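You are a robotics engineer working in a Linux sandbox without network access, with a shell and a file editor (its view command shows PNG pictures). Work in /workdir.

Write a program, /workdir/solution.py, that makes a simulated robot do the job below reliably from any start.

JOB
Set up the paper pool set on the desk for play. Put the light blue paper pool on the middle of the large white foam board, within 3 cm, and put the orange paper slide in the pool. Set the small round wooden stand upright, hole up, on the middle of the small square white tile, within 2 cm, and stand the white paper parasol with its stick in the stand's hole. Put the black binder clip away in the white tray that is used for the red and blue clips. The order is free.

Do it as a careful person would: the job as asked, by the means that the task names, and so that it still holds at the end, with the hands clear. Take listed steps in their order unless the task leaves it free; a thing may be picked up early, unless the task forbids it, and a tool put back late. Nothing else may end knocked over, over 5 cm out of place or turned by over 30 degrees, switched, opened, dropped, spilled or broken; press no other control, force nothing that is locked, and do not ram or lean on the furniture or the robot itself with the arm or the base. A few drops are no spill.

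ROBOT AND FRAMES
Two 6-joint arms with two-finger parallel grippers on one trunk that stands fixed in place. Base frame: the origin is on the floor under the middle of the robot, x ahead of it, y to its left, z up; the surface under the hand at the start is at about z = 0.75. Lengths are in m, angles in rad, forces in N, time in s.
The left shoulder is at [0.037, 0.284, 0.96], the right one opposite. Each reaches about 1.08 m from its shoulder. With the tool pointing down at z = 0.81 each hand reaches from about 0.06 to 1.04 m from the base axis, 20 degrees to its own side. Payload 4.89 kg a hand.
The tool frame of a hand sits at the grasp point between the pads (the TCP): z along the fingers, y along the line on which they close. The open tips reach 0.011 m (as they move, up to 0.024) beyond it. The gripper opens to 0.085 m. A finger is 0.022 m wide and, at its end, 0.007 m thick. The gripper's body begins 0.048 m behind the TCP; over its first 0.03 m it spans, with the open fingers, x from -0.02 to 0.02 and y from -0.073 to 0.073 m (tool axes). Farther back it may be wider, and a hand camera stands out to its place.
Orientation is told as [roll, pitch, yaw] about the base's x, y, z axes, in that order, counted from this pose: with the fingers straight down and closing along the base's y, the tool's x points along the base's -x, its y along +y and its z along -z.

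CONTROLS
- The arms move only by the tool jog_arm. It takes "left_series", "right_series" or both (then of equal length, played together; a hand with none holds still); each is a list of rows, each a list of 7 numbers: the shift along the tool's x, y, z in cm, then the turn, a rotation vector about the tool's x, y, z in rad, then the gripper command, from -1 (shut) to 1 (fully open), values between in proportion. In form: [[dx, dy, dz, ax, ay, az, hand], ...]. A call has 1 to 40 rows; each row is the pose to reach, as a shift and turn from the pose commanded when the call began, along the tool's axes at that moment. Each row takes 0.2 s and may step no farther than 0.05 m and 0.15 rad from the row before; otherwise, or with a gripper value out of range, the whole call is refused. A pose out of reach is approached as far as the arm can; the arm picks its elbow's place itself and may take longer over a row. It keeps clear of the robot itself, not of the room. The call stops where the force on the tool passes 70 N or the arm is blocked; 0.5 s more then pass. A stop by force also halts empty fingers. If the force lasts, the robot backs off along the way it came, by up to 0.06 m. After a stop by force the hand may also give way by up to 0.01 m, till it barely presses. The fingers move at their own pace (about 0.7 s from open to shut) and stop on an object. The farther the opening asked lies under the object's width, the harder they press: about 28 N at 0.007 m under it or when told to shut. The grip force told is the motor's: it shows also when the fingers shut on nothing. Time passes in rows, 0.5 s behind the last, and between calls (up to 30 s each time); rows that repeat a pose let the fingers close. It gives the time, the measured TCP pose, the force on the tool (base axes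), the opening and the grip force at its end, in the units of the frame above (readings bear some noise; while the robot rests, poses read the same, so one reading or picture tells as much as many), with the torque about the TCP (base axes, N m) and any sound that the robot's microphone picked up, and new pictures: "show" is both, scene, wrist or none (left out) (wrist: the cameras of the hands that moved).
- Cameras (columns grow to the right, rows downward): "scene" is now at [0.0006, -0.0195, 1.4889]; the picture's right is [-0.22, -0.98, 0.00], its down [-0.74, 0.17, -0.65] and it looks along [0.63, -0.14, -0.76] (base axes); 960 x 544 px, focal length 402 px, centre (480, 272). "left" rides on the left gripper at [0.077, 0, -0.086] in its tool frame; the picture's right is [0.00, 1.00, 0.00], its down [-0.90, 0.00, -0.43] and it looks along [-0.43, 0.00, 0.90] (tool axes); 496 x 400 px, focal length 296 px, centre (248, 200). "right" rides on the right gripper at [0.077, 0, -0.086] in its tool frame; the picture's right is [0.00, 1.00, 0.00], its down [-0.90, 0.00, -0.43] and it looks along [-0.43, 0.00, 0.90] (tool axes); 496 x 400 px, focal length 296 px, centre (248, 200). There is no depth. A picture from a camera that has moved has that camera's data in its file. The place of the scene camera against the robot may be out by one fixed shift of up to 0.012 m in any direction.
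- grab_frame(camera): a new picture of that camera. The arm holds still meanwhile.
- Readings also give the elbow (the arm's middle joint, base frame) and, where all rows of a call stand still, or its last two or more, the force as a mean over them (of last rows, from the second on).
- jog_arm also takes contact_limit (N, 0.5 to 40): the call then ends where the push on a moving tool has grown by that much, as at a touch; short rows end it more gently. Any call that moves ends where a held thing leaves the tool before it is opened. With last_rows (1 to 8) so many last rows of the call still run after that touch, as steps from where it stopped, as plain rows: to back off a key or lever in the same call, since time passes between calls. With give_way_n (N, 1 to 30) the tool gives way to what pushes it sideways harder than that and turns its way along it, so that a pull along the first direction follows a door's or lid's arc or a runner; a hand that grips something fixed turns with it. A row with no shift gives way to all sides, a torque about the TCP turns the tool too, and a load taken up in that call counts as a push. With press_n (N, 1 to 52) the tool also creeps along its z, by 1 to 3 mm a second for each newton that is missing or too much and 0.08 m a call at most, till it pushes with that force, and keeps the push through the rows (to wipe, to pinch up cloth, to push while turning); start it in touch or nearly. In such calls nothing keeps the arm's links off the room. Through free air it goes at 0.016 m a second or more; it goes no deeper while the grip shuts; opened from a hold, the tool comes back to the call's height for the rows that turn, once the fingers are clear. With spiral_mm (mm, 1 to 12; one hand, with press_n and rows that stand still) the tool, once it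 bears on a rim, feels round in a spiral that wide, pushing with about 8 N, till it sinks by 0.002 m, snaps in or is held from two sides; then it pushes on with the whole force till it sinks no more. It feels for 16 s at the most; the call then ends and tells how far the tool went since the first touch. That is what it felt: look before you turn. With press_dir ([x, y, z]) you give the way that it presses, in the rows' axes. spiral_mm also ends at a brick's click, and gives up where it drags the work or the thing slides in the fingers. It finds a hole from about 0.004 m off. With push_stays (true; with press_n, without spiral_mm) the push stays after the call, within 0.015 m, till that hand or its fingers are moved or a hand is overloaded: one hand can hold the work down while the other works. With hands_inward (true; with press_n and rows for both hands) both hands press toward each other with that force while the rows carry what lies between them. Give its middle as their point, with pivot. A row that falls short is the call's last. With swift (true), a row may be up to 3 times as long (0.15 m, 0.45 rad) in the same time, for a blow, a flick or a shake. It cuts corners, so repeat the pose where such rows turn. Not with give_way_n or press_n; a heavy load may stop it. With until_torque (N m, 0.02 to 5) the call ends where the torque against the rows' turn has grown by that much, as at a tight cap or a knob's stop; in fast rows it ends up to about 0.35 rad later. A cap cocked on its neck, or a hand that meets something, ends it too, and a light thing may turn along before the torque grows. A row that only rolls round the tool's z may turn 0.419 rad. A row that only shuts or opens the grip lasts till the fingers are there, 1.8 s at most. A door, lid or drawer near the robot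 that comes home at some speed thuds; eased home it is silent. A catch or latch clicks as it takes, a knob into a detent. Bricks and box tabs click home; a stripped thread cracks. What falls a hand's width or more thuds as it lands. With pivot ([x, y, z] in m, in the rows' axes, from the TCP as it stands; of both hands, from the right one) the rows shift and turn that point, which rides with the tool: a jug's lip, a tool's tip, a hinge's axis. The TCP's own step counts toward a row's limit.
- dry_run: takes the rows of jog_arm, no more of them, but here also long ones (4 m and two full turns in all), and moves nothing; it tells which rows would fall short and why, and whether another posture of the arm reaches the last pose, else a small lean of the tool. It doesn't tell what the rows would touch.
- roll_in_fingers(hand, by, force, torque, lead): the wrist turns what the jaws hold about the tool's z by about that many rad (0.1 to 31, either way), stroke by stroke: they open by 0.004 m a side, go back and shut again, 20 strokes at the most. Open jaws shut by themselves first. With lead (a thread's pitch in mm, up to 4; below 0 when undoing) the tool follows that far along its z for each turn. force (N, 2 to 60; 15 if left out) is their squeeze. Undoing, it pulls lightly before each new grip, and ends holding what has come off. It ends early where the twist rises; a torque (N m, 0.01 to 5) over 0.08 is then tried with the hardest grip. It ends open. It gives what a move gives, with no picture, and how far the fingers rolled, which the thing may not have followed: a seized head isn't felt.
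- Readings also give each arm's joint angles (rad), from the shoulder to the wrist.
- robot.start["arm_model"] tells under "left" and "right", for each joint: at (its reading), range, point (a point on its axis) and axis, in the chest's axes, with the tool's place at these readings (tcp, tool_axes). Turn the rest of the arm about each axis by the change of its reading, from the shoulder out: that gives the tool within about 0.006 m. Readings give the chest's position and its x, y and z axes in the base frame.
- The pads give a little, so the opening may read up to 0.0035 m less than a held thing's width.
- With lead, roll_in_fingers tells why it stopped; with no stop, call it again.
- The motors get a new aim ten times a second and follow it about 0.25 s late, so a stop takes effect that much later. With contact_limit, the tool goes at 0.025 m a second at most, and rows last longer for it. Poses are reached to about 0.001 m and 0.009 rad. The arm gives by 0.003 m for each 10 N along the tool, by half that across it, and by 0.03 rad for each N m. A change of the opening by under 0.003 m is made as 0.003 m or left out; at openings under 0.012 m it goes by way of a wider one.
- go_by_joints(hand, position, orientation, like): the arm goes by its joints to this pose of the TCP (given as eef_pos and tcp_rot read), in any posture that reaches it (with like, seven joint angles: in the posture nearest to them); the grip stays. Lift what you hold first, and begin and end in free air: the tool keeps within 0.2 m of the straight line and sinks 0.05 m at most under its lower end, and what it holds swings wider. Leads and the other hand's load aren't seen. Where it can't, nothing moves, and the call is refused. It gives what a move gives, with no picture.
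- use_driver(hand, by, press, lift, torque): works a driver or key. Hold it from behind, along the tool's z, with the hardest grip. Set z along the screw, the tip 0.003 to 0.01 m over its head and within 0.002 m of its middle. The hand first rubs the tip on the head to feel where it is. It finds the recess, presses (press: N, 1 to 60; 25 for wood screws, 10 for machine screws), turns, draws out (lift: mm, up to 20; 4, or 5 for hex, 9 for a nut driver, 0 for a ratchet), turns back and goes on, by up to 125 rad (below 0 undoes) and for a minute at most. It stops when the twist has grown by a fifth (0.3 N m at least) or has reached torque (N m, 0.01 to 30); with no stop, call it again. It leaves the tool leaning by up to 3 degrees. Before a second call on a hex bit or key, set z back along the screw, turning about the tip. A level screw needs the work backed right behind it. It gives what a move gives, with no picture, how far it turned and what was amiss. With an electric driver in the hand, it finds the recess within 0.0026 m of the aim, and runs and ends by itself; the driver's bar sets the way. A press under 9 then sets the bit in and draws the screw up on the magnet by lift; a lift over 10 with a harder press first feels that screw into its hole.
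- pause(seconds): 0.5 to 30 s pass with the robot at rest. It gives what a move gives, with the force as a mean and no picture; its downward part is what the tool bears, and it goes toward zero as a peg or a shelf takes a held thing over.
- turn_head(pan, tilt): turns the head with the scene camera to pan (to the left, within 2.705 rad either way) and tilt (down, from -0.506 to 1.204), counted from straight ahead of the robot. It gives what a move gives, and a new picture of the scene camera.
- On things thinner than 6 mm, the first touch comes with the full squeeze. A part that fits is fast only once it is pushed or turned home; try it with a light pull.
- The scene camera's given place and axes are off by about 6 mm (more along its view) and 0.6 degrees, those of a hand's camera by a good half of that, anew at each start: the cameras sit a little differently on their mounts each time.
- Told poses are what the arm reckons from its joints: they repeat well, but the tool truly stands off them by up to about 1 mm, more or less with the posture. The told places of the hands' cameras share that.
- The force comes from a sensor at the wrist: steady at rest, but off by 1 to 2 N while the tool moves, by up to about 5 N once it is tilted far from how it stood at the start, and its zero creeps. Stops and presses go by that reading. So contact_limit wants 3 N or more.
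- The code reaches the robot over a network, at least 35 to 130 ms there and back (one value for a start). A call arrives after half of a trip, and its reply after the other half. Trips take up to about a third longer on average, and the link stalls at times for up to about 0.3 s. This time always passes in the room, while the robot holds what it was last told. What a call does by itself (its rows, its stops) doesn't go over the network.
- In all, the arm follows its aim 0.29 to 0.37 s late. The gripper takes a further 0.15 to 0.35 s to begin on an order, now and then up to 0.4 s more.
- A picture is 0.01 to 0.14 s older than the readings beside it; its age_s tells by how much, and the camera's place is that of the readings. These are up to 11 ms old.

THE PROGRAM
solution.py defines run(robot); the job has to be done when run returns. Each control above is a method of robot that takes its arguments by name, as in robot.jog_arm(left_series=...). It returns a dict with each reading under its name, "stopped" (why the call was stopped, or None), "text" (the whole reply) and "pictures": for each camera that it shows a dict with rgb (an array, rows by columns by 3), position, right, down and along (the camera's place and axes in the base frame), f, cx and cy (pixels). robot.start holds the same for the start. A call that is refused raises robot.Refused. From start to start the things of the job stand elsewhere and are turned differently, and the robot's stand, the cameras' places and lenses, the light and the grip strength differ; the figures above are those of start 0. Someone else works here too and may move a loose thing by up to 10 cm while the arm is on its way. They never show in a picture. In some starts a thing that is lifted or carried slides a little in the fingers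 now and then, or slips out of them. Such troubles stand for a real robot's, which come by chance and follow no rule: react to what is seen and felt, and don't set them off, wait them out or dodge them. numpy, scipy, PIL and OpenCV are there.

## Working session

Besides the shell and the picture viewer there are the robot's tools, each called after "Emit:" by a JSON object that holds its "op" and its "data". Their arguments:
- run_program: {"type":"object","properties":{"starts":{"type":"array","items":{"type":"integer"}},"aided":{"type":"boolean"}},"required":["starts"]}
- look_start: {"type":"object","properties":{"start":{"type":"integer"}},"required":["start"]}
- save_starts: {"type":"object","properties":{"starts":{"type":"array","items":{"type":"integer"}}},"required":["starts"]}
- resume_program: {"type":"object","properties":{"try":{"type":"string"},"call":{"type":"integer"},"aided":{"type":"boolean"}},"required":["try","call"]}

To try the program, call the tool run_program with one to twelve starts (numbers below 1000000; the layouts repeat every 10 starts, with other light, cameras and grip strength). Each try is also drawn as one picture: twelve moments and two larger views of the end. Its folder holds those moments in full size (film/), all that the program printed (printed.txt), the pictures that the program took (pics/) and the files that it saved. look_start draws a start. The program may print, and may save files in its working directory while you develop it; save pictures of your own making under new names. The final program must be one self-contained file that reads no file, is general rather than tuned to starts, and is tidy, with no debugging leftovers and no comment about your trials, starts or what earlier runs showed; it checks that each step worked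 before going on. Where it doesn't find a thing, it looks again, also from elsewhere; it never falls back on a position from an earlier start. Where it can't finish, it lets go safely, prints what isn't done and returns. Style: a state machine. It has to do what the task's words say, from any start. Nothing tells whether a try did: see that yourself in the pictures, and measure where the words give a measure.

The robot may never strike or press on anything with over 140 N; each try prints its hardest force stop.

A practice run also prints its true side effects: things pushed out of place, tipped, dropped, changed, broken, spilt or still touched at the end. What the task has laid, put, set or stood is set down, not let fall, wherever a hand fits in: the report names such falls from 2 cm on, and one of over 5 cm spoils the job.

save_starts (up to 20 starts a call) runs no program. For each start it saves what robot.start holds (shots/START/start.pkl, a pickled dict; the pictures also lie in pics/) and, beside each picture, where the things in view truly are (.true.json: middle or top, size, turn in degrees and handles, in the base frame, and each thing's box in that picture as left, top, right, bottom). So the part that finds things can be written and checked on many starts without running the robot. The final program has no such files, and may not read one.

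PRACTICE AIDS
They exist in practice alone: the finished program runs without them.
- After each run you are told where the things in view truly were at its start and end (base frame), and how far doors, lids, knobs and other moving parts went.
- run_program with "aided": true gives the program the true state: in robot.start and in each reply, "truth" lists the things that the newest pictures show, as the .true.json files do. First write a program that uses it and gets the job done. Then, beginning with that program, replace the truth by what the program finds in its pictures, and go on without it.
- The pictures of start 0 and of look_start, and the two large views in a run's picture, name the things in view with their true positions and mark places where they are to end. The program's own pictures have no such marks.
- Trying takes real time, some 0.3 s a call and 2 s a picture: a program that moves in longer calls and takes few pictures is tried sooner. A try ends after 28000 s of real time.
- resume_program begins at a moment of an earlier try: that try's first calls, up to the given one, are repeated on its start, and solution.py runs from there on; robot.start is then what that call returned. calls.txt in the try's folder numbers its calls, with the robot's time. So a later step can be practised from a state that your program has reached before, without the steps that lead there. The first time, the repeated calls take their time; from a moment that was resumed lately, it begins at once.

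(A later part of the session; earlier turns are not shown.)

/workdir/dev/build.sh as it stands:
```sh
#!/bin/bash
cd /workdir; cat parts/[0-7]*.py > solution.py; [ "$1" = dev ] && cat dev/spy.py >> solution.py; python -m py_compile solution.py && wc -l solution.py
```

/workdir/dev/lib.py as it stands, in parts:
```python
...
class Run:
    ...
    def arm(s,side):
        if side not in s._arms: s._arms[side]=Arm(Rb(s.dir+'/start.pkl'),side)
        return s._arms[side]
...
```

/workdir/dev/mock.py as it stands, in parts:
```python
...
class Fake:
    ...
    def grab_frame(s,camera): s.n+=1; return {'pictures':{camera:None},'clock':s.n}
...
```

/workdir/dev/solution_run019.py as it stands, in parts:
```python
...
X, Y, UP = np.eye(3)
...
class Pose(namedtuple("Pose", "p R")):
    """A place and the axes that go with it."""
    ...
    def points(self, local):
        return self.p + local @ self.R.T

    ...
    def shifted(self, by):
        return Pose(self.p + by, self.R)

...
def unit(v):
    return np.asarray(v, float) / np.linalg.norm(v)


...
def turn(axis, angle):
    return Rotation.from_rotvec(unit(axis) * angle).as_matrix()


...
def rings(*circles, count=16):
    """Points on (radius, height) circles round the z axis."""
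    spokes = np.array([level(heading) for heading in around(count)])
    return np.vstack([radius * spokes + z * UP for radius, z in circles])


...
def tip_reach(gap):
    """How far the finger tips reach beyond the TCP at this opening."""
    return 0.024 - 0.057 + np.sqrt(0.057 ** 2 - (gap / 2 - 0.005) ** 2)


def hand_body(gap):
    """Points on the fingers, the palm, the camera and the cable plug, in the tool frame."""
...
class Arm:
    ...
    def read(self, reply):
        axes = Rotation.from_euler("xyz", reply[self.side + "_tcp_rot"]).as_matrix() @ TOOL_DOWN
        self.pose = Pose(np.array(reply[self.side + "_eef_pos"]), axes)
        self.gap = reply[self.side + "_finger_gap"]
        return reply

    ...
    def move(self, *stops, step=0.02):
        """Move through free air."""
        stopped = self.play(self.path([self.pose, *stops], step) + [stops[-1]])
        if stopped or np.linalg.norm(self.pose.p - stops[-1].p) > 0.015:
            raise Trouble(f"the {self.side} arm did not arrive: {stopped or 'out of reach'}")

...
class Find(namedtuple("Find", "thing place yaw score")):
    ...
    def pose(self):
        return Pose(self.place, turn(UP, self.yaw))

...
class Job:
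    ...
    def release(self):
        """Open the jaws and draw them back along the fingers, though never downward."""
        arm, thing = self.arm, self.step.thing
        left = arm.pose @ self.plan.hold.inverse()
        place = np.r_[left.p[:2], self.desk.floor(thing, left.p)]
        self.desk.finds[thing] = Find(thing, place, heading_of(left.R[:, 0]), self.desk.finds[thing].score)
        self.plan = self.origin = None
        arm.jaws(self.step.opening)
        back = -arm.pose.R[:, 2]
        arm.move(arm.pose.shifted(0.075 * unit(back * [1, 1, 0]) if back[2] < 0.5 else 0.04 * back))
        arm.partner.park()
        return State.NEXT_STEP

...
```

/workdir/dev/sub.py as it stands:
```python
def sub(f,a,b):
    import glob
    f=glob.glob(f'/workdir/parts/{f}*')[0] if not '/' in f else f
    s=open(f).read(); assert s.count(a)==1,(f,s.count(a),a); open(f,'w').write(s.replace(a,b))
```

```bash
cd /workdir && python - <<'EOF'
exec(open('dev/sub.py').read())
sub('70','''"""Open the jaws and draw them back along the fingers, though never downward."""''','''"""Open the jaws and draw them back along the fingers; a hand that lies low goes farther and rises."""''')
sub('70','''        back = -arm.pose.R[:, 2]
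        arm.move(arm.pose.shifted(0.075 * unit(back * [1, 1, 0]) if back[2] < 0.5 else 0.04 * back))
''','''        x, y, rise = -arm.pose.R[:, 2]
        arm.move(arm.pose.shifted((0.075 if rise < 0.5 else 0.04) * unit([x, y, max(rise, 0.3)])))
''')
EOF
awk 'length>110{print FILENAME": "FNR": "length}' parts/*.py
cat > /tmp/r2.py <<'EOF'
exec(open('dev/lib.py').read())
fing=np.array([(0.011*sx,sy*(0.015+o),z) for sx in(1,0,-1) for sy in(1,-1) for o in(0,0.007) for z in np.arange(-0.05,0.0231,0.002)])
for pitch in (26,19,12,6):
    a=np.radians(pitch); z=np.array([np.cos(a),0,-np.sin(a)]); x=np.array([np.sin(a),0,np.cos(a)]); R=np.column_stack([x,np.cross(z,x),z])
    put=Pose(0.038*UP+0.006*z-tip_reach(0)*z,R); out=[]
    for lean in (0,-0.13):
        rim=rings((0.037,0.084),count=144)@turn(Y,lean).T
        for way in (-X,unit([-z[0],0,max(-z[2],0.3)])):
            out.append(1000*min(cdist(put.shifted(t*way).points(np.vstack([fing,hand_body(0.03)])),rim).min() for t in np.linspace(0,0.075,40)))
    print(pitch,'gap to canopy mm (upright: level, rising; leaning to the hand: level, rising)',np.round(out,1))
EOF
python /tmp/r2.py; sed -n '18,30p' runs/019_start8139/calls.txt | awk '{printf "%s:%s%s ", $1,$2,substr($4,1,1)}'
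cat > solution.py <<'EOF'
def run(robot):
    print({k: v for k, v in robot.start.items() if k in ("left_finger_gap", "left_grip_force", "left_ft_force", "left_wrist_torque", "left_eef_pos", "stopped")})
    robot.grab_frame(camera="left")
EOF
```

```text
26 gap to canopy mm (upright: level, rising; leaning to the hand: level, rising) [15.3 15.3  6.2  6.2]
19 gap to canopy mm (upright: level, rising; leaning to the hand: level, rising) [21.3 21.3 13.  13. ]
12 gap to canopy mm (upright: level, rising; leaning to the hand: level, rising) [26.9 22.5 19.6 14.5]
6 gap to canopy mm (upright: level, rising; leaning to the hand: level, rising) [31.2 22.3 24.9 14.4]
18:46.1g 19:48.6j 20:48.7g 21:50.4j 22:51.4j 23:53.3j 24:56.2j 25:57.8j 26:58.9j 27:60.9j 28:64.1j 29:64.2g 30:68.0j 
```

Emit:
{"op": "resume_program", "data": {"try": "019_start8139", "call": 23}}

```text
start 8139: the program ran to its end; ended at 54 s after 1 calls; force stops 0; side effects: pool is still touched; picture: runs/021_start8139/film.png
truly, at the start (base frame, m): binder clip middle [0.705, -0.159, 0.758], turned -16.0 degrees; clip tray middle [0.561, -0.379, 0.761], turned -92.0 degrees; paper pool middle [0.834, 0.179, 0.767], turned 141.0 degrees; foam base board top [0.58, 0.05, 0.755], turned -90.0 degrees; paper slide middle [0.806, -0.037, 0.761], its own corners [[0.75, 0.008, 0.758], [0.735, -0.027, 0.758], [0.844, -0.068, 0.75], [0.855, -0.043, 0.75]], 75% lying open; wooden parasol stand middle [0.755, -0.307, 0.763], turned 37.0 degrees; drip tile middle [0.65, -0.231, 0.753], turned -14.0 degrees; paper parasol middle [0.912, -0.226, 0.774], turned -75.0 degrees; parasol stand hole top [0.755, -0.307, 0.754], turned 37.0 degrees; red binder clip upper wire middle [0.563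, -0.331, 0.77], turned to -0.0 degrees (shut 0.0, open 160.0); blue binder clip upper wire middle [0.559, -0.41, 0.77], turned to -0.0 degrees (shut 0.0, open 160.0); blue binder clip jaw middle [0.562, -0.402, 0.762], turned to -0.0 degrees (shut 0.0, open 38.0); red binder clip jaw middle [0.561, -0.322, 0.762], turned to -0.0 degrees (shut 0.0, open 38.0); binder clip middle [0.562, -0.404, 0.762], turned -113.0 degrees; binder clip middle [0.562, -0.324, 0.762], turned -78.0 degrees; red binder clip lower wire middle [0.564, -0.336, 0.755], turned to -0.0 degrees (shut 0.0, open 160.0)
truly, at the end (base frame, m): clip tray middle [0.561, -0.379, 0.761], turned -92.0 degrees; paper pool middle [0.835, 0.18, 0.794], turned 141.0 degrees; foam base board top [0.58, 0.05, 0.755], turned -90.0 degrees; paper slide middle [0.806, -0.037, 0.761], its own corners [[0.75, 0.008, 0.758], [0.735, -0.027, 0.758], [0.844, -0.068, 0.75], [0.855, -0.043, 0.75]], 75% lying open; wooden parasol stand middle [0.755, -0.307, 0.763], turned 37.0 degrees; drip tile middle [0.65, -0.231, 0.753], turned -14.0 degrees; paper parasol middle [0.912, -0.226, 0.774], turned -75.0 degrees; parasol stand hole top [0.755, -0.307, 0.754], turned 37.0 degrees; foam base board middle [0.58, 0.05, 0.752], turned -90.0 degrees; coloured pencil middle [1.011, 0.001, 0.753], turned 3.0 degrees; coloured pencil middle [1.012, -0.007, 0.753], turned 3.0 degrees; coloured pencil middle [1.013, -0.014, 0.753], turned 3.0 degrees; coloured pencil middle [1.012, -0.022, 0.753], turned 3.0 degrees; coloured pencil middle [1.008, -0.032, 0.753], turned 5.0 degrees; craft paper sheet middle [0.812, 0.385, 0.75], its own corners [[0.711, 0.464, 0.75], [0.703, 0.316, 0.75], [0.913, 0.305, 0.75], [0.921, 0.453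, 0.75]], 100% lying open; coloured pencil middle [1.015, -0.039, 0.753], turned 5.0 degrees
truly, parts that move: red binder clip upper wire turns from 0 (shut) to 160 (open) degrees: -0 at the start, -0 to -0 on the way, -0 at the end; blue binder clip upper wire turns from 0 (shut) to 160 (open) degrees: -0 at the start, -0 to -0 on the way, -0 at the end; blue binder clip jaw turns from 0 (shut) to 38 (open) degrees: -0 at the start, -0 to -0 on the way, -0 at the end; red binder clip jaw turns from 0 (shut) to 38 (open) degrees: -0 at the start, -0 to -0 on the way, -0 at the end; red binder clip lower wire turns from 0 (shut) to 160 (open) degrees: -0 at the start, -0 to -0 on the way, -0 at the end; black binder clip upper wire turns from 0 (shut) to 160 (open) degrees: -0 at the start, -0 to -0 on the way, -0 at the end; black binder clip jaw turns from 0 (shut) to 38 (open) degrees: -0 at the start, -0 to -0 on the way, -0 at the end; blue binder clip lower wire turns from 0 (shut) to 160 (open) degrees: -0 at the start, -0 to -0 on the way, -0 at the end
{'stopped': None, 'left_eef_pos': [0.7925, 0.1243, 0.8092], 'left_ft_force': [-0.4, 0.0, -0.3], 'left_wrist_torque': [-0.02, -0.06, 0.0], 'left_finger_gap': 0.0016, 'left_grip_force': 30.0}
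```

```bash
cd /workdir && dev/build.sh && diff dev/solution_run019.py solution.py; grep -cE "open\(|pickle|truth|_log" solution.py; timeout 400 python dev/mock.py 2 0 2>&1 | tail -3
```

```text
1371 solution.py
1332c1332
<         """Open the jaws and draw them back along the fingers, though never downward."""
---
>         """Open the jaws and draw them back along the fingers; a hand that lies low goes farther and rises."""
1339,1340c1339,1340
<         back = -arm.pose.R[:, 2]
<         arm.move(arm.pose.shifted(0.075 * unit(back * [1, 1, 0]) if back[2] < 0.5 else 0.04 * back))
---
>         x, y, rise = -arm.pose.R[:, 2]
>         arm.move(arm.pose.shifted((0.075 if rise < 0.5 else 0.04) * unit([x, y, max(rise, 0.3)])))
0
2 all done
0 still holding
```

Emit:
{"op": "run_program", "data": {"starts": [9230,9341,9452,9563,9674,9785,9896,9917,10028,10139]}}

```text
start 9230: the program ran to its end; ended at 312 s after 156 calls; force stops 0; side effects: none; picture: runs/022_start9230/film.png
truly, at the start (base frame, m): binder clip middle [0.661, 0.042, 0.758], turned 125.0 degrees; clip tray middle [0.477, -0.334, 0.761], turned -154.0 degrees; paper pool middle [0.817, 0.244, 0.767], turned 122.0 degrees; foam base board top [0.53, 0.15, 0.755], turned -90.0 degrees; paper slide middle [0.756, 0.063, 0.761], its own corners [[0.7, 0.108, 0.758], [0.685, 0.073, 0.758], [0.794, 0.032, 0.75], [0.805, 0.057, 0.75]], 75% lying open; wooden parasol stand middle [0.711, -0.094, 0.763], turned 110.0 degrees; drip tile middle [0.759, -0.267, 0.753], turned -70.0 degrees; paper parasol middle [0.862, -0.126, 0.774], turned -75.0 degrees; parasol stand hole top [0.711, -0.094, 0.754], turned 110.0 degrees; red binder clip upper wire middle [0.521, -0.314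, 0.77], turned to -0.0 degrees (shut 0.0, open 160.0); red binder clip jaw middle [0.528, -0.308, 0.762], turned to -0.0 degrees (shut 0.0, open 38.0); binder clip middle [0.526, -0.309, 0.762], turned -140.0 degrees; red binder clip lower wire middle [0.517, -0.317, 0.755], turned to -0.0 degrees (shut 0.0, open 160.0); paper swim ring middle [0.685, -0.315, 0.75], its own corners [[0.674, -0.304, 0.75], [0.674, -0.326, 0.75], [0.696, -0.326, 0.75], [0.696, -0.304, 0.75]], 100% lying open; blue binder clip jaw middle [0.457, -0.346, 0.762], turned to -0.0 degrees (shut 0.0, open 38.0); binder clip middle [0.455, -0.346, 0.762], turned -175.0 degrees
truly, at the end (base frame, m): binder clip middle [0.492, -0.331, 0.762], turned -154.0 degrees; clip tray middle [0.477, -0.334, 0.761], turned -154.0 degrees; paper pool middle [0.533, 0.152, 0.772], turned 91.0 degrees; foam base board top [0.53, 0.15, 0.755], turned -90.0 degrees; paper slide middle [0.549, 0.146, 0.767], its own corners [[0.568, 0.215, 0.764], [0.53, 0.215, 0.764], [0.534, 0.099, 0.756], [0.562, 0.099, 0.756]], 69% lying open; wooden parasol stand middle [0.758, -0.264, 0.769], turned 112.0 degrees; drip tile middle [0.759, -0.267, 0.753], turned -70.0 degrees; paper parasol middle [0.757, -0.271, 0.817], turned -36.0 degrees; parasol stand hole top [0.758, -0.264, 0.76], turned 112.0 degrees; blue binder clip jaw middle [0.457, -0.346, 0.762], turned to -0.0 degrees (shut 0.0, open 38.0); binder clip middle [0.455, -0.346, 0.762], turned -175.0 degrees; black binder clip jaw middle [0.494, -0.33, 0.762], turned to -0.0 degrees (shut 0.0, open 38.0); craft paper sheet middle [0.765, 0.655, 0.75], its own corners [[0.658, 0.725, 0.751], [0.663, 0.577, 0.75], [0.873, 0.585, 0.75], [0.867, 0.732, 0.75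]], 100% lying open; binder clip middle [0.526, -0.309, 0.762], turned -140.0 degrees; red binder clip jaw middle [0.528, -0.308, 0.762], turned to -0.0 degrees (shut 0.0, open 38.0); paper swim ring middle [0.68, -0.385, 0.75], its own corners [[0.669, -0.374, 0.75], [0.669, -0.396, 0.75], [0.691, -0.396, 0.75], [0.691, -0.375, 0.75]], 100% lying open
truly, parts that move: red binder clip upper wire turns from 0 (shut) to 160 (open) degrees: -0 at the start, -0 to -0 on the way, -0 at the end; red binder clip jaw turns from 0 (shut) to 38 (open) degrees: -0 at the start, -0 to -0 on the way, -0 at the end; red binder clip lower wire turns from 0 (shut) to 160 (open) degrees: -0 at the start, -0 to -0 on the way, -0 at the end; blue binder clip jaw turns from 0 (shut) to 38 (open) degrees: -0 at the start, -0 to -0 on the way, -0 at the end; blue binder clip upper wire turns from 0 (shut) to 160 (open) degrees: -0 at the start, -0 to -0 on the way, -0 at the end; hot glue rod slides from 0 (shut) to 45 (open) mm: 0 at the start, 0 to 0 on the way, 0 at the end; black binder clip upper wire turns from 0 (shut) to 160 (open) degrees: -0 at the start, -0 to -0 on the way, -0 at the end; black binder clip jaw turns from 0 (shut) to 38 (open) degrees: -0 at the start, -0 to -0 on the way, -0 at the end
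PICK: the stand is no longer where it was seen
done: put the pool on the middle of the board
done: put the slide in the pool
done: put the black clip in the tray
done: set the stand upright on the middle of the tile
done: stand the parasol in the stand's hole

start 9341: the program ran to its end; ended at 324 s after 151 calls; force stops 0; side effects: none; picture: runs/022_start9341/film.png
truly, at the start (base frame, m): binder clip middle [0.751, 0.109, 0.758], turned -130.0 degrees; clip tray middle [0.417, -0.365, 0.761], turned 91.0 degrees; paper pool middle [0.911, 0.143, 0.767], turned -6.0 degrees; foam base board top [0.53, 0.05, 0.755], turned -90.0 degrees; paper slide middle [0.756, -0.037, 0.761], its own corners [[0.7, 0.008, 0.758], [0.685, -0.027, 0.758], [0.794, -0.068, 0.75], [0.805, -0.043, 0.75]], 75% lying open; wooden parasol stand middle [0.73, -0.306, 0.763], turned -106.0 degrees; drip tile middle [0.666, -0.174, 0.753], turned 39.0 degrees; paper parasol middle [0.862, -0.226, 0.774], turned -75.0 degrees; parasol stand hole top [0.73, -0.306, 0.754], turned -106.0 degrees; paper swim ring middle [0.685, -0.415, 0.75], its own corners [[0.674, -0.404, 0.75], [0.674, -0.426, 0.75], [0.696, -0.426, 0.75], [0.696, -0.404, 0.75]], 100% lying open; paper swim ring middle [0.793, -0.202, 0.75], its own corners [[0.782, -0.191, 0.75], [0.782, -0.213, 0.75], [0.804, -0.213, 0.75], [0.804, -0.191, 0.75]], 100% lying open; paper swim ring middle [0.68, -0.485, 0.75], its own corners [[0.669, -0.474, 0.75], [0.669, -0.496, 0.75], [0.691, -0.496, 0.75], [0.691, -0.475, 0.75]], 100% lying open; paper air bed middle [0.796, -0.198, 0.75], its own corners [[0.78, -0.194, 0.75], [0.786, -0.212, 0.75], [0.816, -0.201, 0.75], [0.81, -0.184, 0.75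]], 100% lying open; foam base board middle [0.53, 0.05, 0.752], turned -90.0 degrees; blue binder clip jaw middle [0.414, -0.342, 0.762], turned to -0.0 degrees (shut 0.0, open 38.0); binder clip middle [0.415, -0.34, 0.762], turned 70.0 degrees
truly, at the end (base frame, m): binder clip middle [0.42, -0.38, 0.762], turned 106.0 degrees; clip tray middle [0.417, -0.365, 0.761], turned 91.0 degrees; paper pool middle [0.528, 0.047, 0.772], turned -90.0 degrees; foam base board top [0.53, 0.05, 0.755], turned -90.0 degrees; paper slide middle [0.512, 0.043, 0.767], its own corners [[0.529, 0.113, 0.764], [0.491, 0.111, 0.764], [0.499, -0.004, 0.756], [0.527, -0.003, 0.756]], 75% lying open; wooden parasol stand middle [0.666, -0.175, 0.769], turned -107.0 degrees; drip tile middle [0.666, -0.174, 0.753], turned 39.0 degrees; paper parasol middle [0.666, -0.174, 0.817], turned -27.0 degrees; parasol stand hole top [0.666, -0.175, 0.76], turned -107.0 degrees; red binder clip jaw middle [0.42, -0.422, 0.762], turned to -0.0 degrees (shut 0.0, open 38.0); red binder clip upper wire middle [0.417, -0.414, 0.77], turned to -0.0 degrees (shut 0.0, open 160.0); binder clip middle [0.419, -0.42, 0.762], turned 105.0 degrees; red binder clip lower wire middle [0.416, -0.408, 0.755], turned to -0.0 degrees (shut 0.0, open 160.0); black binder clip jaw middle [0.421, -0.382, 0.762], turned to -0.0 degrees (shut 0.0, open 38.0); black binder clip upper wire middle [0.418, -0.374, 0.77], turned to -0.0 degrees (shut 0.0, open 160.0); paper swim ring middle [0.68, -0.485, 0.75], its own corners [[0.669, -0.474, 0.75], [0.669, -0.496, 0.75], [0.691, -0.496, 0.75], [0.691, -0.475, 0.75]], 100% lying open
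truly, parts that move: blue binder clip jaw turns from 0 (shut) to 38 (open) degrees: -0 at the start, -0 to -0 on the way, -0 at the end; red binder clip jaw turns from 0 (shut) to 38 (open) degrees: -0 at the start, -0 to -0 on the way, -0 at the end; blue binder clip upper wire turns from 0 (shut) to 160 (open) degrees: -0 at the start, -0 to -0 on the way, -0 at the end; blue binder clip lower wire turns from 0 (shut) to 160 (open) degrees: -0 at the start, -0 to -0 on the way, -0 at the end; black binder clip upper wire turns from 0 (shut) to 160 (open) degrees: -0 at the start, -0 to -0 on the way, -0 at the end; black binder clip jaw turns from 0 (shut) to 38 (open) degrees: -0 at the start, -0 to -0 on the way, -0 at the end; black binder clip lower wire turns from 0 (shut) to 160 (open) degrees: -0 at the start, -0 to -0 on the way, -0 at the end; desk lamp switch turns from -12 (shut) to 12 (open) degrees: 12 at the start, 12 to 12 on the way, 12 at the end
done: put the pool on the middle of the board
done: put the slide in the pool
done: put the black clip in the tray
done: set the stand upright on the middle of the tile
done: stand the parasol in the stand's hole

start 9452: the program ran to its end; ended at 374 s after 171 calls; force stops 0; side effects: none; picture: runs/022_start9452/film.png
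truly, at the start (base frame, m): binder clip middle [0.681, 0.189, 0.758], turned -104.0 degrees; clip tray middle [0.539, -0.328, 0.761], turned -3.0 degrees; paper pool middle [0.91, 0.256, 0.767], turned 33.0 degrees; foam base board top [0.53, 0.15, 0.755], turned -90.0 degrees; paper slide middle [0.756, 0.063, 0.761], its own corners [[0.7, 0.108, 0.758], [0.685, 0.073, 0.758], [0.794, 0.032, 0.75], [0.805, 0.057, 0.75]], 75% lying open; wooden parasol stand middle [0.733, -0.017, 0.763], turned -70.0 degrees; drip tile middle [0.438, -0.103, 0.753], turned -35.0 degrees; paper parasol middle [0.862, -0.126, 0.774], turned -75.0 degrees; parasol stand hole top [0.733, -0.017, 0.754], turned -70.0 degrees; blue binder clip upper wire middle [0.57, -0.331, 0.77], turned to -0.0 degrees (shut 0.0, open 160.0); blue binder clip jaw middle [0.562, -0.327, 0.762], turned to -0.0 degrees (shut 0.0, open 38.0); binder clip middle [0.564, -0.328, 0.762], turned -24.0 degrees; paper swim ring middle [0.685, -0.315, 0.75], its own corners [[0.674, -0.304, 0.75], [0.674, -0.326, 0.75], [0.696, -0.326, 0.75], [0.696, -0.304, 0.75]], 100% lying open; blue binder clip lower wire middle [0.575, -0.333, 0.755], turned to -0.0 degrees (shut 0.0, open 160.0); red binder clip lower wire middle [0.496, -0.324, 0.755], turned to -0.0 degrees (shut 0.0, open 160.0); red binder clip jaw middle [0.482, -0.326, 0.762], turned to -0.0 degrees (shut 0.0, open 38.0)
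truly, at the end (base frame, m): binder clip middle [0.521, -0.326, 0.762], turned -17.0 degrees; clip tray middle [0.539, -0.328, 0.761], turned -3.0 degrees; paper pool middle [0.534, 0.153, 0.772], turned 90.0 degrees; foam base board top [0.53, 0.15, 0.755], turned -90.0 degrees; paper slide middle [0.516, 0.146, 0.767], its own corners [[0.533, 0.215, 0.764], [0.495, 0.215, 0.764], [0.503, 0.099, 0.756], [0.531, 0.099, 0.756]], 73% lying open; wooden parasol stand middle [0.436, -0.102, 0.769], turned -69.0 degrees; drip tile middle [0.438, -0.103, 0.753], turned -35.0 degrees; paper parasol middle [0.429, -0.098, 0.816], turned -17.0 degrees; parasol stand hole top [0.436, -0.102, 0.76], turned -69.0 degrees; red binder clip upper wire middle [0.49, -0.325, 0.77], turned to -0.0 degrees (shut 0.0, open 160.0); black binder clip upper wire middle [0.527, -0.328, 0.77], turned to -0.0 degrees (shut 0.0, open 160.0); red binder clip jaw middle [0.482, -0.326, 0.762], turned to -0.0 degrees (shut 0.0, open 38.0); binder clip middle [0.484, -0.326, 0.762], turned 11.0 degrees; black binder clip jaw middle [0.519, -0.326, 0.762], turned to -0.0 degrees (shut 0.0, open 38.0); craft paper sheet middle [0.765, 0.655, 0.75], its own corners [[0.658, 0.725, 0.751], [0.663, 0.577, 0.75], [0.873, 0.585, 0.75], [0.867, 0.732, 0.75]], 100% lying open; red binder clip lower wire middle [0.496, -0.324, 0.755], turned to -0.0 degrees (shut 0.0, open 160.0)
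truly, parts that move: blue binder clip upper wire turns from 0 (shut) to 160 (open) degrees: -0 at the start, -0 to -0 on the way, -0 at the end; blue binder clip jaw turns from 0 (shut) to 38 (open) degrees: -0 at the start, -0 to -0 on the way, -0 at the end; blue binder clip lower wire turns from 0 (shut) to 160 (open) degrees: -0 at the start, -0 to -0 on the way, -0 at the end; red binder clip lower wire turns from 0 (shut) to 160 (open) degrees: -0 at the start, -0 to -0 on the way, -0 at the end; red binder clip jaw turns from 0 (shut) to 38 (open) degrees: -0 at the start, -0 to -0 on the way, -0 at the end; red binder clip upper wire turns from 0 (shut) to 160 (open) degrees: -0 at the start, -0 to -0 on the way, -0 at the end; hot glue rod slides from 0 (shut) to 45 (open) mm: 0 at the start, 0 to 0 on the way, 0 at the end; black binder clip upper wire turns from 0 (shut) to 160 (open) degrees: -0 at the start, -0 to -0 on the way, -0 at the end
CARRY: the left arm did not arrive: stopped in row 6 (left hand): the held thing left the tool; the commanded pose is now the measured one
done: put the pool on the middle of the board
done: put the slide in the pool
done: put the black clip in the tray
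done: set the stand upright on the middle of the tile
done: stand the parasol in the stand's hole

start 9563: the program ran to its end; ended at 299 s after 145 calls; force stops 0; side effects: none; picture: runs/022_start9563/film.png
truly, at the start (base frame, m): clip tray middle [0.492, -0.45, 0.761], turned 82.0 degrees; paper pool middle [0.92, 0.213, 0.767], turned 168.0 degrees; foam base board top [0.53, 0.1, 0.755], turned -90.0 degrees; paper slide middle [0.756, 0.013, 0.761], its own corners [[0.7, 0.058, 0.758], [0.685, 0.023, 0.758], [0.794, -0.018, 0.75], [0.805, 0.007, 0.75]], 75% lying open; wooden parasol stand middle [0.722, -0.273, 0.763], turned 113.0 degrees; drip tile middle [0.676, -0.1, 0.753], turned 104.0 degrees; paper parasol middle [0.862, -0.176, 0.774], turned -75.0 degrees; parasol stand hole top [0.722, -0.273, 0.754], turned 113.0 degrees; paper swim ring middle [0.685, -0.365, 0.75], its own corners [[0.674, -0.354, 0.75], [0.674, -0.376, 0.75], [0.696, -0.376, 0.75], [0.696, -0.354, 0.75]], 100% lying open; paper swim ring middle [0.68, -0.435, 0.75], its own corners [[0.669, -0.424, 0.75], [0.669, -0.446, 0.75], [0.691, -0.446, 0.75], [0.691, -0.425, 0.75]], 100% lying open; foam base board middle [0.53, 0.1, 0.752], turned -90.0 degrees; black binder clip upper wire middle [0.678, 0.118, 0.766], turned to -0.0 degrees (shut 0.0, open 160.0); black binder clip jaw middle [0.67, 0.12, 0.758], turned to -0.0 degrees (shut 0.0, open 38.0); hot glue rod middle [0.897, -0.552, 0.868], slid to 0.0 (shut 0.0, open 0.045); blue binder clip jaw middle [0.493, -0.427, 0.762], turned to -0.0 degrees (shut 0.0, open 38.0); binder clip middle [0.494, -0.425, 0.762], turned 61.0 degrees
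truly, at the end (base frame, m): binder clip middle [0.49, -0.461, 0.762], turned 96.0 degrees; clip tray middle [0.492, -0.45, 0.761], turned 82.0 degrees; paper pool middle [0.534, 0.102, 0.772], turned 90.0 degrees; foam base board top [0.53, 0.1, 0.755], turned -90.0 degrees; paper slide middle [0.517, 0.096, 0.767], its own corners [[0.534, 0.165, 0.764], [0.496, 0.164, 0.764], [0.504, 0.048, 0.756], [0.532, 0.049, 0.756]], 74% lying open; wooden parasol stand middle [0.676, -0.102, 0.769], turned 109.0 degrees; drip tile middle [0.676, -0.1, 0.753], turned 104.0 degrees; paper parasol middle [0.675, -0.101, 0.817], turned -28.0 degrees; parasol stand hole top [0.676, -0.102, 0.76], turned 109.0 degrees; red binder clip upper wire middle [0.484, -0.498, 0.77], turned to -0.0 degrees (shut 0.0, open 160.0); red binder clip jaw middle [0.485, -0.507, 0.762], turned to -0.0 degrees (shut 0.0, open 38.0); binder clip middle [0.485, -0.505, 0.762], turned 96.0 degrees; red binder clip lower wire middle [0.484, -0.493, 0.755], turned to -0.0 degrees (shut 0.0, open 160.0); black binder clip upper wire middle [0.489, -0.454, 0.77], turned to -0.0 degrees (shut 0.0, open 160.0); black binder clip jaw middle [0.49, -0.463, 0.762], turned to -0.0 degrees (shut 0.0, open 38.0); black binder clip lower wire middle [0.488, -0.449, 0.755], turned to -0.0 degrees (shut 0.0, open 160.0)
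truly, parts that move: black binder clip upper wire turns from 0 (shut) to 160 (open) degrees: -0 at the start, -0 to -0 on the way, -0 at the end; black binder clip jaw turns from 0 (shut) to 38 (open) degrees: -0 at the start, -0 to -0 on the way, -0 at the end; hot glue rod slides from 0 (shut) to 45 (open) mm: 0 at the start, 0 to 0 on the way, 0 at the end; blue binder clip jaw turns from 0 (shut) to 38 (open) degrees: -0 at the start, -0 to -0 on the way, -0 at the end; glue gun switch slides from 0 (shut) to 8 (open) mm: 0 at the start, 0 to 0 on the way, 0 at the end; red binder clip jaw turns from 0 (shut) to 38 (open) degrees: -0 at the start, -0 to -0 on the way, -0 at the end; blue binder clip upper wire turns from 0 (shut) to 160 (open) degrees: -0 at the start, -0 to -0 on the way, -0 at the end; blue binder clip lower wire turns from 0 (shut) to 160 (open) degrees: -0 at the start, -0 to -0 on the way, -0 at the end
done: put the pool on the middle of the board
done: put the slide in the pool
done: put the black clip in the tray
done: set the stand upright on the middle of the tile
done: stand the parasol in the stand's hole

start 9674: the program ran to its end; ended at 321 s after 150 calls; force stops 0; side effects: none; picture: runs/022_start9674/film.png
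truly, at the start (base frame, m): binder clip middle [0.879, 0.051, 0.758], turned -147.0 degrees; clip tray middle [0.538, -0.283, 0.761], turned -22.0 degrees; paper pool middle [0.802, 0.209, 0.767], turned -23.0 degrees; foam base board top [0.58, 0.1, 0.755], turned -90.0 degrees; paper slide middle [0.806, 0.013, 0.761], its own corners [[0.75, 0.058, 0.758], [0.735, 0.023, 0.758], [0.844, -0.018, 0.75], [0.855, 0.007, 0.75]], 75% lying open; wooden parasol stand middle [0.734, -0.057, 0.763], turned 96.0 degrees; drip tile middle [0.495, -0.089, 0.753], turned -86.0 degrees; paper parasol middle [0.912, -0.176, 0.774], turned -75.0 degrees; parasol stand hole top [0.734, -0.057, 0.754], turned 96.0 degrees; blue binder clip upper wire middle [0.567, -0.295, 0.77], turned to -0.0 degrees (shut 0.0, open 160.0); paper swim ring middle [0.735, -0.365, 0.75], its own corners [[0.724, -0.354, 0.75], [0.724, -0.376, 0.75], [0.746, -0.376, 0.75], [0.746, -0.354, 0.75]], 100% lying open; foam base board middle [0.58, 0.1, 0.752], turned -90.0 degrees; blue binder clip jaw middle [0.56, -0.29, 0.762], turned to -0.0 degrees (shut 0.0, open 38.0); blue binder clip lower wire middle [0.571, -0.299, 0.755], turned to -0.0 degrees (shut 0.0, open 160.0); binder clip middle [0.562, -0.291, 0.762], turned -43.0 degrees; paper swim ring middle [0.73, -0.435, 0.75], its own corners [[0.719, -0.424, 0.75], [0.719, -0.446, 0.75], [0.741, -0.446, 0.75], [0.741, -0.425, 0.75]], 100% lying open
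truly, at the end (base frame, m): binder clip middle [0.522, -0.276, 0.762], turned -8.0 degrees; clip tray middle [0.538, -0.283, 0.761], turned -22.0 degrees; paper pool middle [0.578, 0.099, 0.772], turned -92.0 degrees; foam base board top [0.581, 0.099, 0.755], turned -90.0 degrees; paper slide middle [0.593, 0.095, 0.767], its own corners [[0.614, 0.163, 0.764], [0.576, 0.165, 0.764], [0.577, 0.049, 0.756], [0.605, 0.047, 0.756]], 71% lying open; wooden parasol stand middle [0.494, -0.088, 0.769], turned 95.0 degrees; drip tile middle [0.495, -0.089, 0.753], turned -86.0 degrees; paper parasol middle [0.494, -0.087, 0.817], turned -27.0 degrees; parasol stand hole top [0.494, -0.088, 0.76], turned 95.0 degrees; paper swim ring middle [0.73, -0.435, 0.75], its own corners [[0.719, -0.424, 0.75], [0.719, -0.446, 0.75], [0.741, -0.446, 0.75], [0.741, -0.425, 0.75]], 100% lying open; blue binder clip upper wire middle [0.567, -0.295, 0.77], turned to -0.0 degrees (shut 0.0, open 160.0); black binder clip upper wire middle [0.528, -0.276, 0.771], turned to -0.0 degrees (shut 0.0, open 160.0); blue binder clip jaw middle [0.56, -0.29, 0.762], turned to -0.0 degrees (shut 0.0, open 38.0); binder clip middle [0.562, -0.291, 0.762], turned -43.0 degrees; black binder clip jaw middle [0.52, -0.275, 0.762], turned to -0.0 degrees (shut 0.0, open 38.0); red binder clip upper wire middle [0.493, -0.265, 0.77], turned to -0.0 degrees (shut 0.0, open 160.0)
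truly, parts that move: blue binder clip upper wire turns from 0 (shut) to 160 (open) degrees: -0 at the start, -0 to -0 on the way, -0 at the end; blue binder clip jaw turns from 0 (shut) to 38 (open) degrees: -0 at the start, -0 to -0 on the way, -0 at the end; blue binder clip lower wire turns from 0 (shut) to 160 (open) degrees: -0 at the start, -0 to -0 on the way, -0 at the end; red binder clip jaw turns from 0 (shut) to 38 (open) degrees: -0 at the start, -0 to -0 on the way, -0 at the end; red binder clip upper wire turns from 0 (shut) to 160 (open) degrees: -0 at the start, -0 to -0 on the way, -0 at the end; red binder clip lower wire turns from 0 (shut) to 160 (open) degrees: -0 at the start, -0 to -0 on the way, -0 at the end; black binder clip upper wire turns from 0 (shut) to 160 (open) degrees: -0 at the start, -0 to -0 on the way, -0 at the end; black binder clip lower wire turns from 0 (shut) to 160 (open) degrees: -0 at the start, -0 to 0.1 on the way, -0 at the end
done: put the pool on the middle of the board
done: put the slide in the pool
done: put the black clip in the tray
done: set the stand upright on the middle of the tile
done: stand the parasol in the stand's hole

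start 9785: the program ran to its end; ended at 319 s after 161 calls; force stops 0; side effects: none; picture: runs/022_start9785/film.png
truly, at the start (base frame, m): binder clip middle [0.739, -0.117, 0.758], turned 40.0 degrees; clip tray middle [0.563, -0.227, 0.761], turned 88.0 degrees; paper pool middle [0.896, 0.136, 0.767], turned 82.0 degrees; foam base board top [0.58, 0.05, 0.755], turned -90.0 degrees; paper slide middle [0.806, -0.037, 0.761], its own corners [[0.75, 0.008, 0.758], [0.735, -0.027, 0.758], [0.844, -0.068, 0.75], [0.855, -0.043, 0.75]], 75% lying open; wooden parasol stand middle [0.79, -0.343, 0.763], turned -127.0 degrees; drip tile middle [0.773, -0.195, 0.753], turned 99.0 degrees; paper parasol middle [0.912, -0.226, 0.774], turned -75.0 degrees; parasol stand hole top [0.79, -0.343, 0.754], turned -127.0 degrees; paper swim ring middle [0.73, -0.485, 0.75], its own corners [[0.719, -0.474, 0.75], [0.719, -0.496, 0.75], [0.741, -0.496, 0.75], [0.741, -0.475, 0.75]], 100% lying open; paper swim ring middle [0.735, -0.415, 0.75], its own corners [[0.724, -0.404, 0.75], [0.724, -0.426, 0.75], [0.746, -0.426, 0.75], [0.746, -0.404, 0.75]], 100% lying open; foam base board middle [0.58, 0.05, 0.752], turned -90.0 degrees; red binder clip upper wire middle [0.56, -0.276, 0.77], turned to -0.0 degrees (shut 0.0, open 160.0); red binder clip jaw middle [0.562, -0.284, 0.762], turned to -0.0 degrees (shut 0.0, open 38.0); binder clip middle [0.562, -0.282, 0.762], turned 102.0 degrees; red binder clip lower wire middle [0.559, -0.27, 0.755], turned to -0.0 degrees (shut 0.0, open 160.0)
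truly, at the end (base frame, m): binder clip middle [0.561, -0.24, 0.762], turned 102.0 degrees; clip tray middle [0.563, -0.227, 0.761], turned 88.0 degrees; paper pool middle [0.582, 0.05, 0.772], turned 90.0 degrees; foam base board top [0.58, 0.05, 0.755], turned -90.0 degrees; paper slide middle [0.563, 0.043, 0.767], its own corners [[0.582, 0.112, 0.764], [0.543, 0.112, 0.764], [0.549, -0.004, 0.756], [0.577, -0.004, 0.756]], 71% lying open; wooden parasol stand middle [0.771, -0.194, 0.769], turned -116.0 degrees; drip tile middle [0.773, -0.195, 0.753], turned 99.0 degrees; paper parasol middle [0.769, -0.194, 0.817], turned -26.0 degrees; parasol stand hole top [0.771, -0.194, 0.76], turned -116.0 degrees; paper swim ring middle [0.73, -0.485, 0.75], its own corners [[0.719, -0.474, 0.75], [0.719, -0.496, 0.75], [0.741, -0.496, 0.75], [0.741, -0.475, 0.75]], 100% lying open; paper swim ring middle [0.735, -0.415, 0.75], its own corners [[0.724, -0.404, 0.75], [0.724, -0.426, 0.75], [0.746, -0.426, 0.75], [0.746, -0.404, 0.75]], 100% lying open; red binder clip jaw middle [0.562, -0.284, 0.762], turned to -0.0 degrees (shut 0.0, open 38.0); binder clip middle [0.562, -0.282, 0.762], turned 102.0 degrees; craft paper sheet middle [0.815, 0.555, 0.75], its own corners [[0.708, 0.625, 0.751], [0.713, 0.477, 0.75], [0.923, 0.485, 0.75], [0.917, 0.632, 0.75]], 100% lying open
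truly, parts that move: red binder clip upper wire turns from 0 (shut) to 160 (open) degrees: -0 at the start, -0 to -0 on the way, -0 at the end; red binder clip jaw turns from 0 (shut) to 38 (open) degrees: -0 at the start, -0 to -0 on the way, -0 at the end; red binder clip lower wire turns from 0 (shut) to 160 (open) degrees: -0 at the start, -0 to -0 on the way, -0 at the end; blue binder clip upper wire turns from 0 (shut) to 160 (open) degrees: -0 at the start, -0 to -0 on the way, -0 at the end; blue binder clip jaw turns from 0 (shut) to 38 (open) degrees: -0 at the start, -0 to -0 on the way, -0 at the end; blue binder clip lower wire turns from 0 (shut) to 160 (open) degrees: -0 at the start, -0 to -0 on the way, -0 at the end; black binder clip jaw turns from 0 (shut) to 38 (open) degrees: -0 at the start, -0 to -0 on the way, -0 at the end; black binder clip upper wire turns from 0 (shut) to 160 (open) degrees: -0 at the start, -0 to -0 on the way, -0 at the end
PICK: the stand is no longer where it was seen
done: put the pool on the middle of the board
done: put the slide in the pool
done: put the black clip in the tray
done: set the stand upright on the middle of the tile
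done: stand the parasol in the stand's hole

start 9896: the program ran to its end; ended at 313 s after 157 calls; force stops 0; side effects: none; picture: runs/022_start9896/film.png
truly, at the start (base frame, m): binder clip middle [0.739, -0.17, 0.758], turned -176.0 degrees; clip tray middle [0.497, -0.348, 0.761], turned 174.0 degrees; paper pool middle [0.914, 0.212, 0.767], turned -43.0 degrees; foam base board top [0.53, 0.1, 0.755], turned -90.0 degrees; paper slide middle [0.756, 0.013, 0.761], its own corners [[0.7, 0.058, 0.758], [0.685, 0.023, 0.758], [0.794, -0.018, 0.75], [0.805, 0.007, 0.75]], 75% lying open; wooden parasol stand middle [0.74, -0.068, 0.763], turned 160.0 degrees; drip tile middle [0.671, -0.282, 0.753], turned 105.0 degrees; paper parasol middle [0.862, -0.176, 0.774], turned -75.0 degrees; parasol stand hole top [0.74, -0.068, 0.754], turned 160.0 degrees; red binder clip upper wire middle [0.545, -0.354, 0.77], turned to -0.0 degrees (shut 0.0, open 160.0); red binder clip jaw middle [0.554, -0.353, 0.762], turned to -0.0 degrees (shut 0.0, open 38.0); binder clip middle [0.552, -0.353, 0.762], turned -172.0 degrees; black binder clip upper wire middle [0.732, -0.171, 0.766], turned to -0.0 degrees (shut 0.0, open 160.0); red binder clip lower wire middle [0.54, -0.355, 0.755], turned to -0.0 degrees (shut 0.0, open 160.0); paper swim ring middle [0.685, -0.365, 0.75], its own corners [[0.674, -0.354, 0.75], [0.674, -0.376, 0.75], [0.696, -0.376, 0.75], [0.696, -0.354, 0.75]], 100% lying open; black binder clip jaw middle [0.741, -0.17, 0.758], turned to -0.0 degrees (shut 0.0, open 38.0)
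truly, at the end (base frame, m): binder clip middle [0.512, -0.355, 0.762], turned 174.0 degrees; clip tray middle [0.497, -0.348, 0.761], turned 174.0 degrees; paper pool middle [0.529, 0.098, 0.772], turned -92.0 degrees; foam base board top [0.531, 0.099, 0.755], turned -90.0 degrees; paper slide middle [0.51, 0.095, 0.767], its own corners [[0.53, 0.164, 0.764], [0.491, 0.164, 0.764], [0.496, 0.048, 0.756], [0.524, 0.048, 0.756]], 74% lying open; wooden parasol stand middle [0.67, -0.282, 0.769], turned 162.0 degrees; drip tile middle [0.671, -0.282, 0.753], turned 105.0 degrees; paper parasol middle [0.669, -0.274, 0.816], turned -46.0 degrees; parasol stand hole top [0.67, -0.282, 0.76], turned 162.0 degrees; black binder clip upper wire middle [0.505, -0.354, 0.77], turned to -0.0 degrees (shut 0.0, open 160.0); blue binder clip upper wire middle [0.466, -0.344, 0.77], turned to -0.0 degrees (shut 0.0, open 160.0); black binder clip jaw middle [0.514, -0.355, 0.762], turned to -0.0 degrees (shut 0.0, open 38.0); blue binder clip jaw middle [0.474, -0.348, 0.762], turned to -0.0 degrees (shut 0.0, open 38.0); red binder clip upper wire middle [0.545, -0.354, 0.77], turned to -0.0 degrees (shut 0.0, open 160.0); black binder clip lower wire middle [0.5, -0.354, 0.755], turned to -0.0 degrees (shut 0.0, open 160.0); binder clip middle [0.472, -0.347, 0.762], turned 153.0 degrees
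truly, parts that move: red binder clip upper wire turns from 0 (shut) to 160 (open) degrees: -0 at the start, -0 to -0 on the way, -0 at the end; red binder clip jaw turns from 0 (shut) to 38 (open) degrees: -0 at the start, -0 to -0 on the way, -0 at the end; black binder clip upper wire turns from 0 (shut) to 160 (open) degrees: -0 at the start, -0 to -0 on the way, -0 at the end; red binder clip lower wire turns from 0 (shut) to 160 (open) degrees: -0 at the start, -0 to -0 on the way, -0 at the end; black binder clip jaw turns from 0 (shut) to 38 (open) degrees: -0 at the start, -0 to -0 on the way, -0 at the end; blue binder clip jaw turns from 0 (shut) to 38 (open) degrees: -0 at the start, -0 to -0 on the way, -0 at the end; blue binder clip upper wire turns from 0 (shut) to 160 (open) degrees: -0 at the start, -0 to -0 on the way, -0 at the end; blue binder clip lower wire turns from 0 (shut) to 160 (open) degrees: -0 at the start, -0 to -0 on the way, -0 at the end
PICK: the pool is no longer where it was seen
done: put the pool on the middle of the board
done: put the slide in the pool
done: put the black clip in the tray
done: set the stand upright on the middle of the tile
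done: stand the parasol in the stand's hole

start 9917: the program ran to its end; ended at 306 s after 155 calls; force stops 0; side effects: none; picture: runs/022_start9917/film.png
truly, at the start (base frame, m): binder clip middle [0.781, -0.252, 0.758], turned -170.0 degrees; clip tray middle [0.558, -0.388, 0.761], turned 51.0 degrees; paper pool middle [0.846, 0.147, 0.767], turned -125.0 degrees; foam base board top [0.58, 0.05, 0.755], turned -90.0 degrees; paper slide middle [0.806, -0.037, 0.761], its own corners [[0.75, 0.008, 0.758], [0.735, -0.027, 0.758], [0.844, -0.068, 0.75], [0.855, -0.043, 0.75]], 75% lying open; wooden parasol stand middle [0.754, -0.333, 0.763], turned -161.0 degrees; drip tile middle [0.751, -0.121, 0.753], turned 166.0 degrees; paper parasol middle [0.912, -0.226, 0.774], turned -75.0 degrees; parasol stand hole top [0.754, -0.333, 0.754], turned -161.0 degrees; blue binder clip upper wire middle [0.578, -0.364, 0.77], turned to -0.0 degrees (shut 0.0, open 160.0); red binder clip upper wire middle [0.527, -0.425, 0.77], turned to -0.0 degrees (shut 0.0, open 160.0); blue binder clip jaw middle [0.571, -0.369, 0.762], turned to -0.0 degrees (shut 0.0, open 38.0); red binder clip jaw middle [0.523, -0.433, 0.762], turned to -0.0 degrees (shut 0.0, open 38.0); blue binder clip lower wire middle [0.583, -0.362, 0.755], turned to -0.0 degrees (shut 0.0, open 160.0); binder clip middle [0.524, -0.431, 0.762], turned 65.0 degrees; red binder clip lower wire middle [0.529, -0.42, 0.755], turned to -0.0 degrees (shut 0.0, open 160.0)
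truly, at the end (base frame, m): binder clip middle [0.548, -0.401, 0.762], turned 65.0 degrees; clip tray middle [0.558, -0.388, 0.761], turned 51.0 degrees; paper pool middle [0.577, 0.047, 0.772], turned -91.0 degrees; foam base board top [0.581, 0.05, 0.755], turned -90.0 degrees; paper slide middle [0.561, 0.042, 0.767], its own corners [[0.578, 0.112, 0.764], [0.539, 0.111, 0.764], [0.548, -0.005, 0.756], [0.576, -0.004, 0.756]], 75% lying open; wooden parasol stand middle [0.75, -0.123, 0.769], turned -160.0 degrees; drip tile middle [0.751, -0.121, 0.753], turned 166.0 degrees; paper parasol middle [0.75, -0.13, 0.817], turned -27.0 degrees; parasol stand hole top [0.75, -0.123, 0.76], turned -160.0 degrees; red binder clip jaw middle [0.523, -0.433, 0.762], turned to -0.0 degrees (shut 0.0, open 38.0); red binder clip upper wire middle [0.527, -0.425, 0.77], turned to -0.0 degrees (shut 0.0, open 160.0); binder clip middle [0.524, -0.431, 0.762], turned 65.0 degrees; black binder clip jaw middle [0.547, -0.403, 0.762], turned to -0.0 degrees (shut 0.0, open 38.0); black binder clip upper wire middle [0.55, -0.395, 0.77], turned to -0.0 degrees (shut 0.0, open 160.0); blue binder clip jaw middle [0.571, -0.369, 0.762], turned to -0.0 degrees (shut 0.0, open 38.0); blue binder clip upper wire middle [0.578, -0.364, 0.77], turned to -0.0 degrees (shut 0.0, open 160.0)
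truly, parts that move: blue binder clip upper wire turns from 0 (shut) to 160 (open) degrees: -0 at the start, -0 to -0 on the way, -0 at the end; red binder clip upper wire turns from 0 (shut) to 160 (open) degrees: -0 at the start, -0 to -0 on the way, -0 at the end; blue binder clip jaw turns from 0 (shut) to 38 (open) degrees: -0 at the start, -0 to -0 on the way, -0 at the end; red binder clip jaw turns from 0 (shut) to 38 (open) degrees: -0 at the start, -0 to -0 on the way, -0 at the end; blue binder clip lower wire turns from 0 (shut) to 160 (open) degrees: -0 at the start, -0 to -0 on the way, -0 at the end; red binder clip lower wire turns from 0 (shut) to 160 (open) degrees: -0 at the start, -0 to -0 on the way, -0 at the end; black binder clip jaw turns from 0 (shut) to 38 (open) degrees: -0 at the start, -0 to -0 on the way, -0 at the end; black binder clip upper wire turns from 0 (shut) to 160 (open) degrees: -0 at the start, -0 to -0 on the way, -0 at the end
done: put the pool on the middle of the board
done: put the slide in the pool
done: put the black clip in the tray
done: set the stand upright on the middle of the tile
done: stand the parasol in the stand's hole

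start 10028: the program ran to its end; ended at 332 s after 151 calls; force stops 0; side effects: none; picture: runs/022_start10028/film.png
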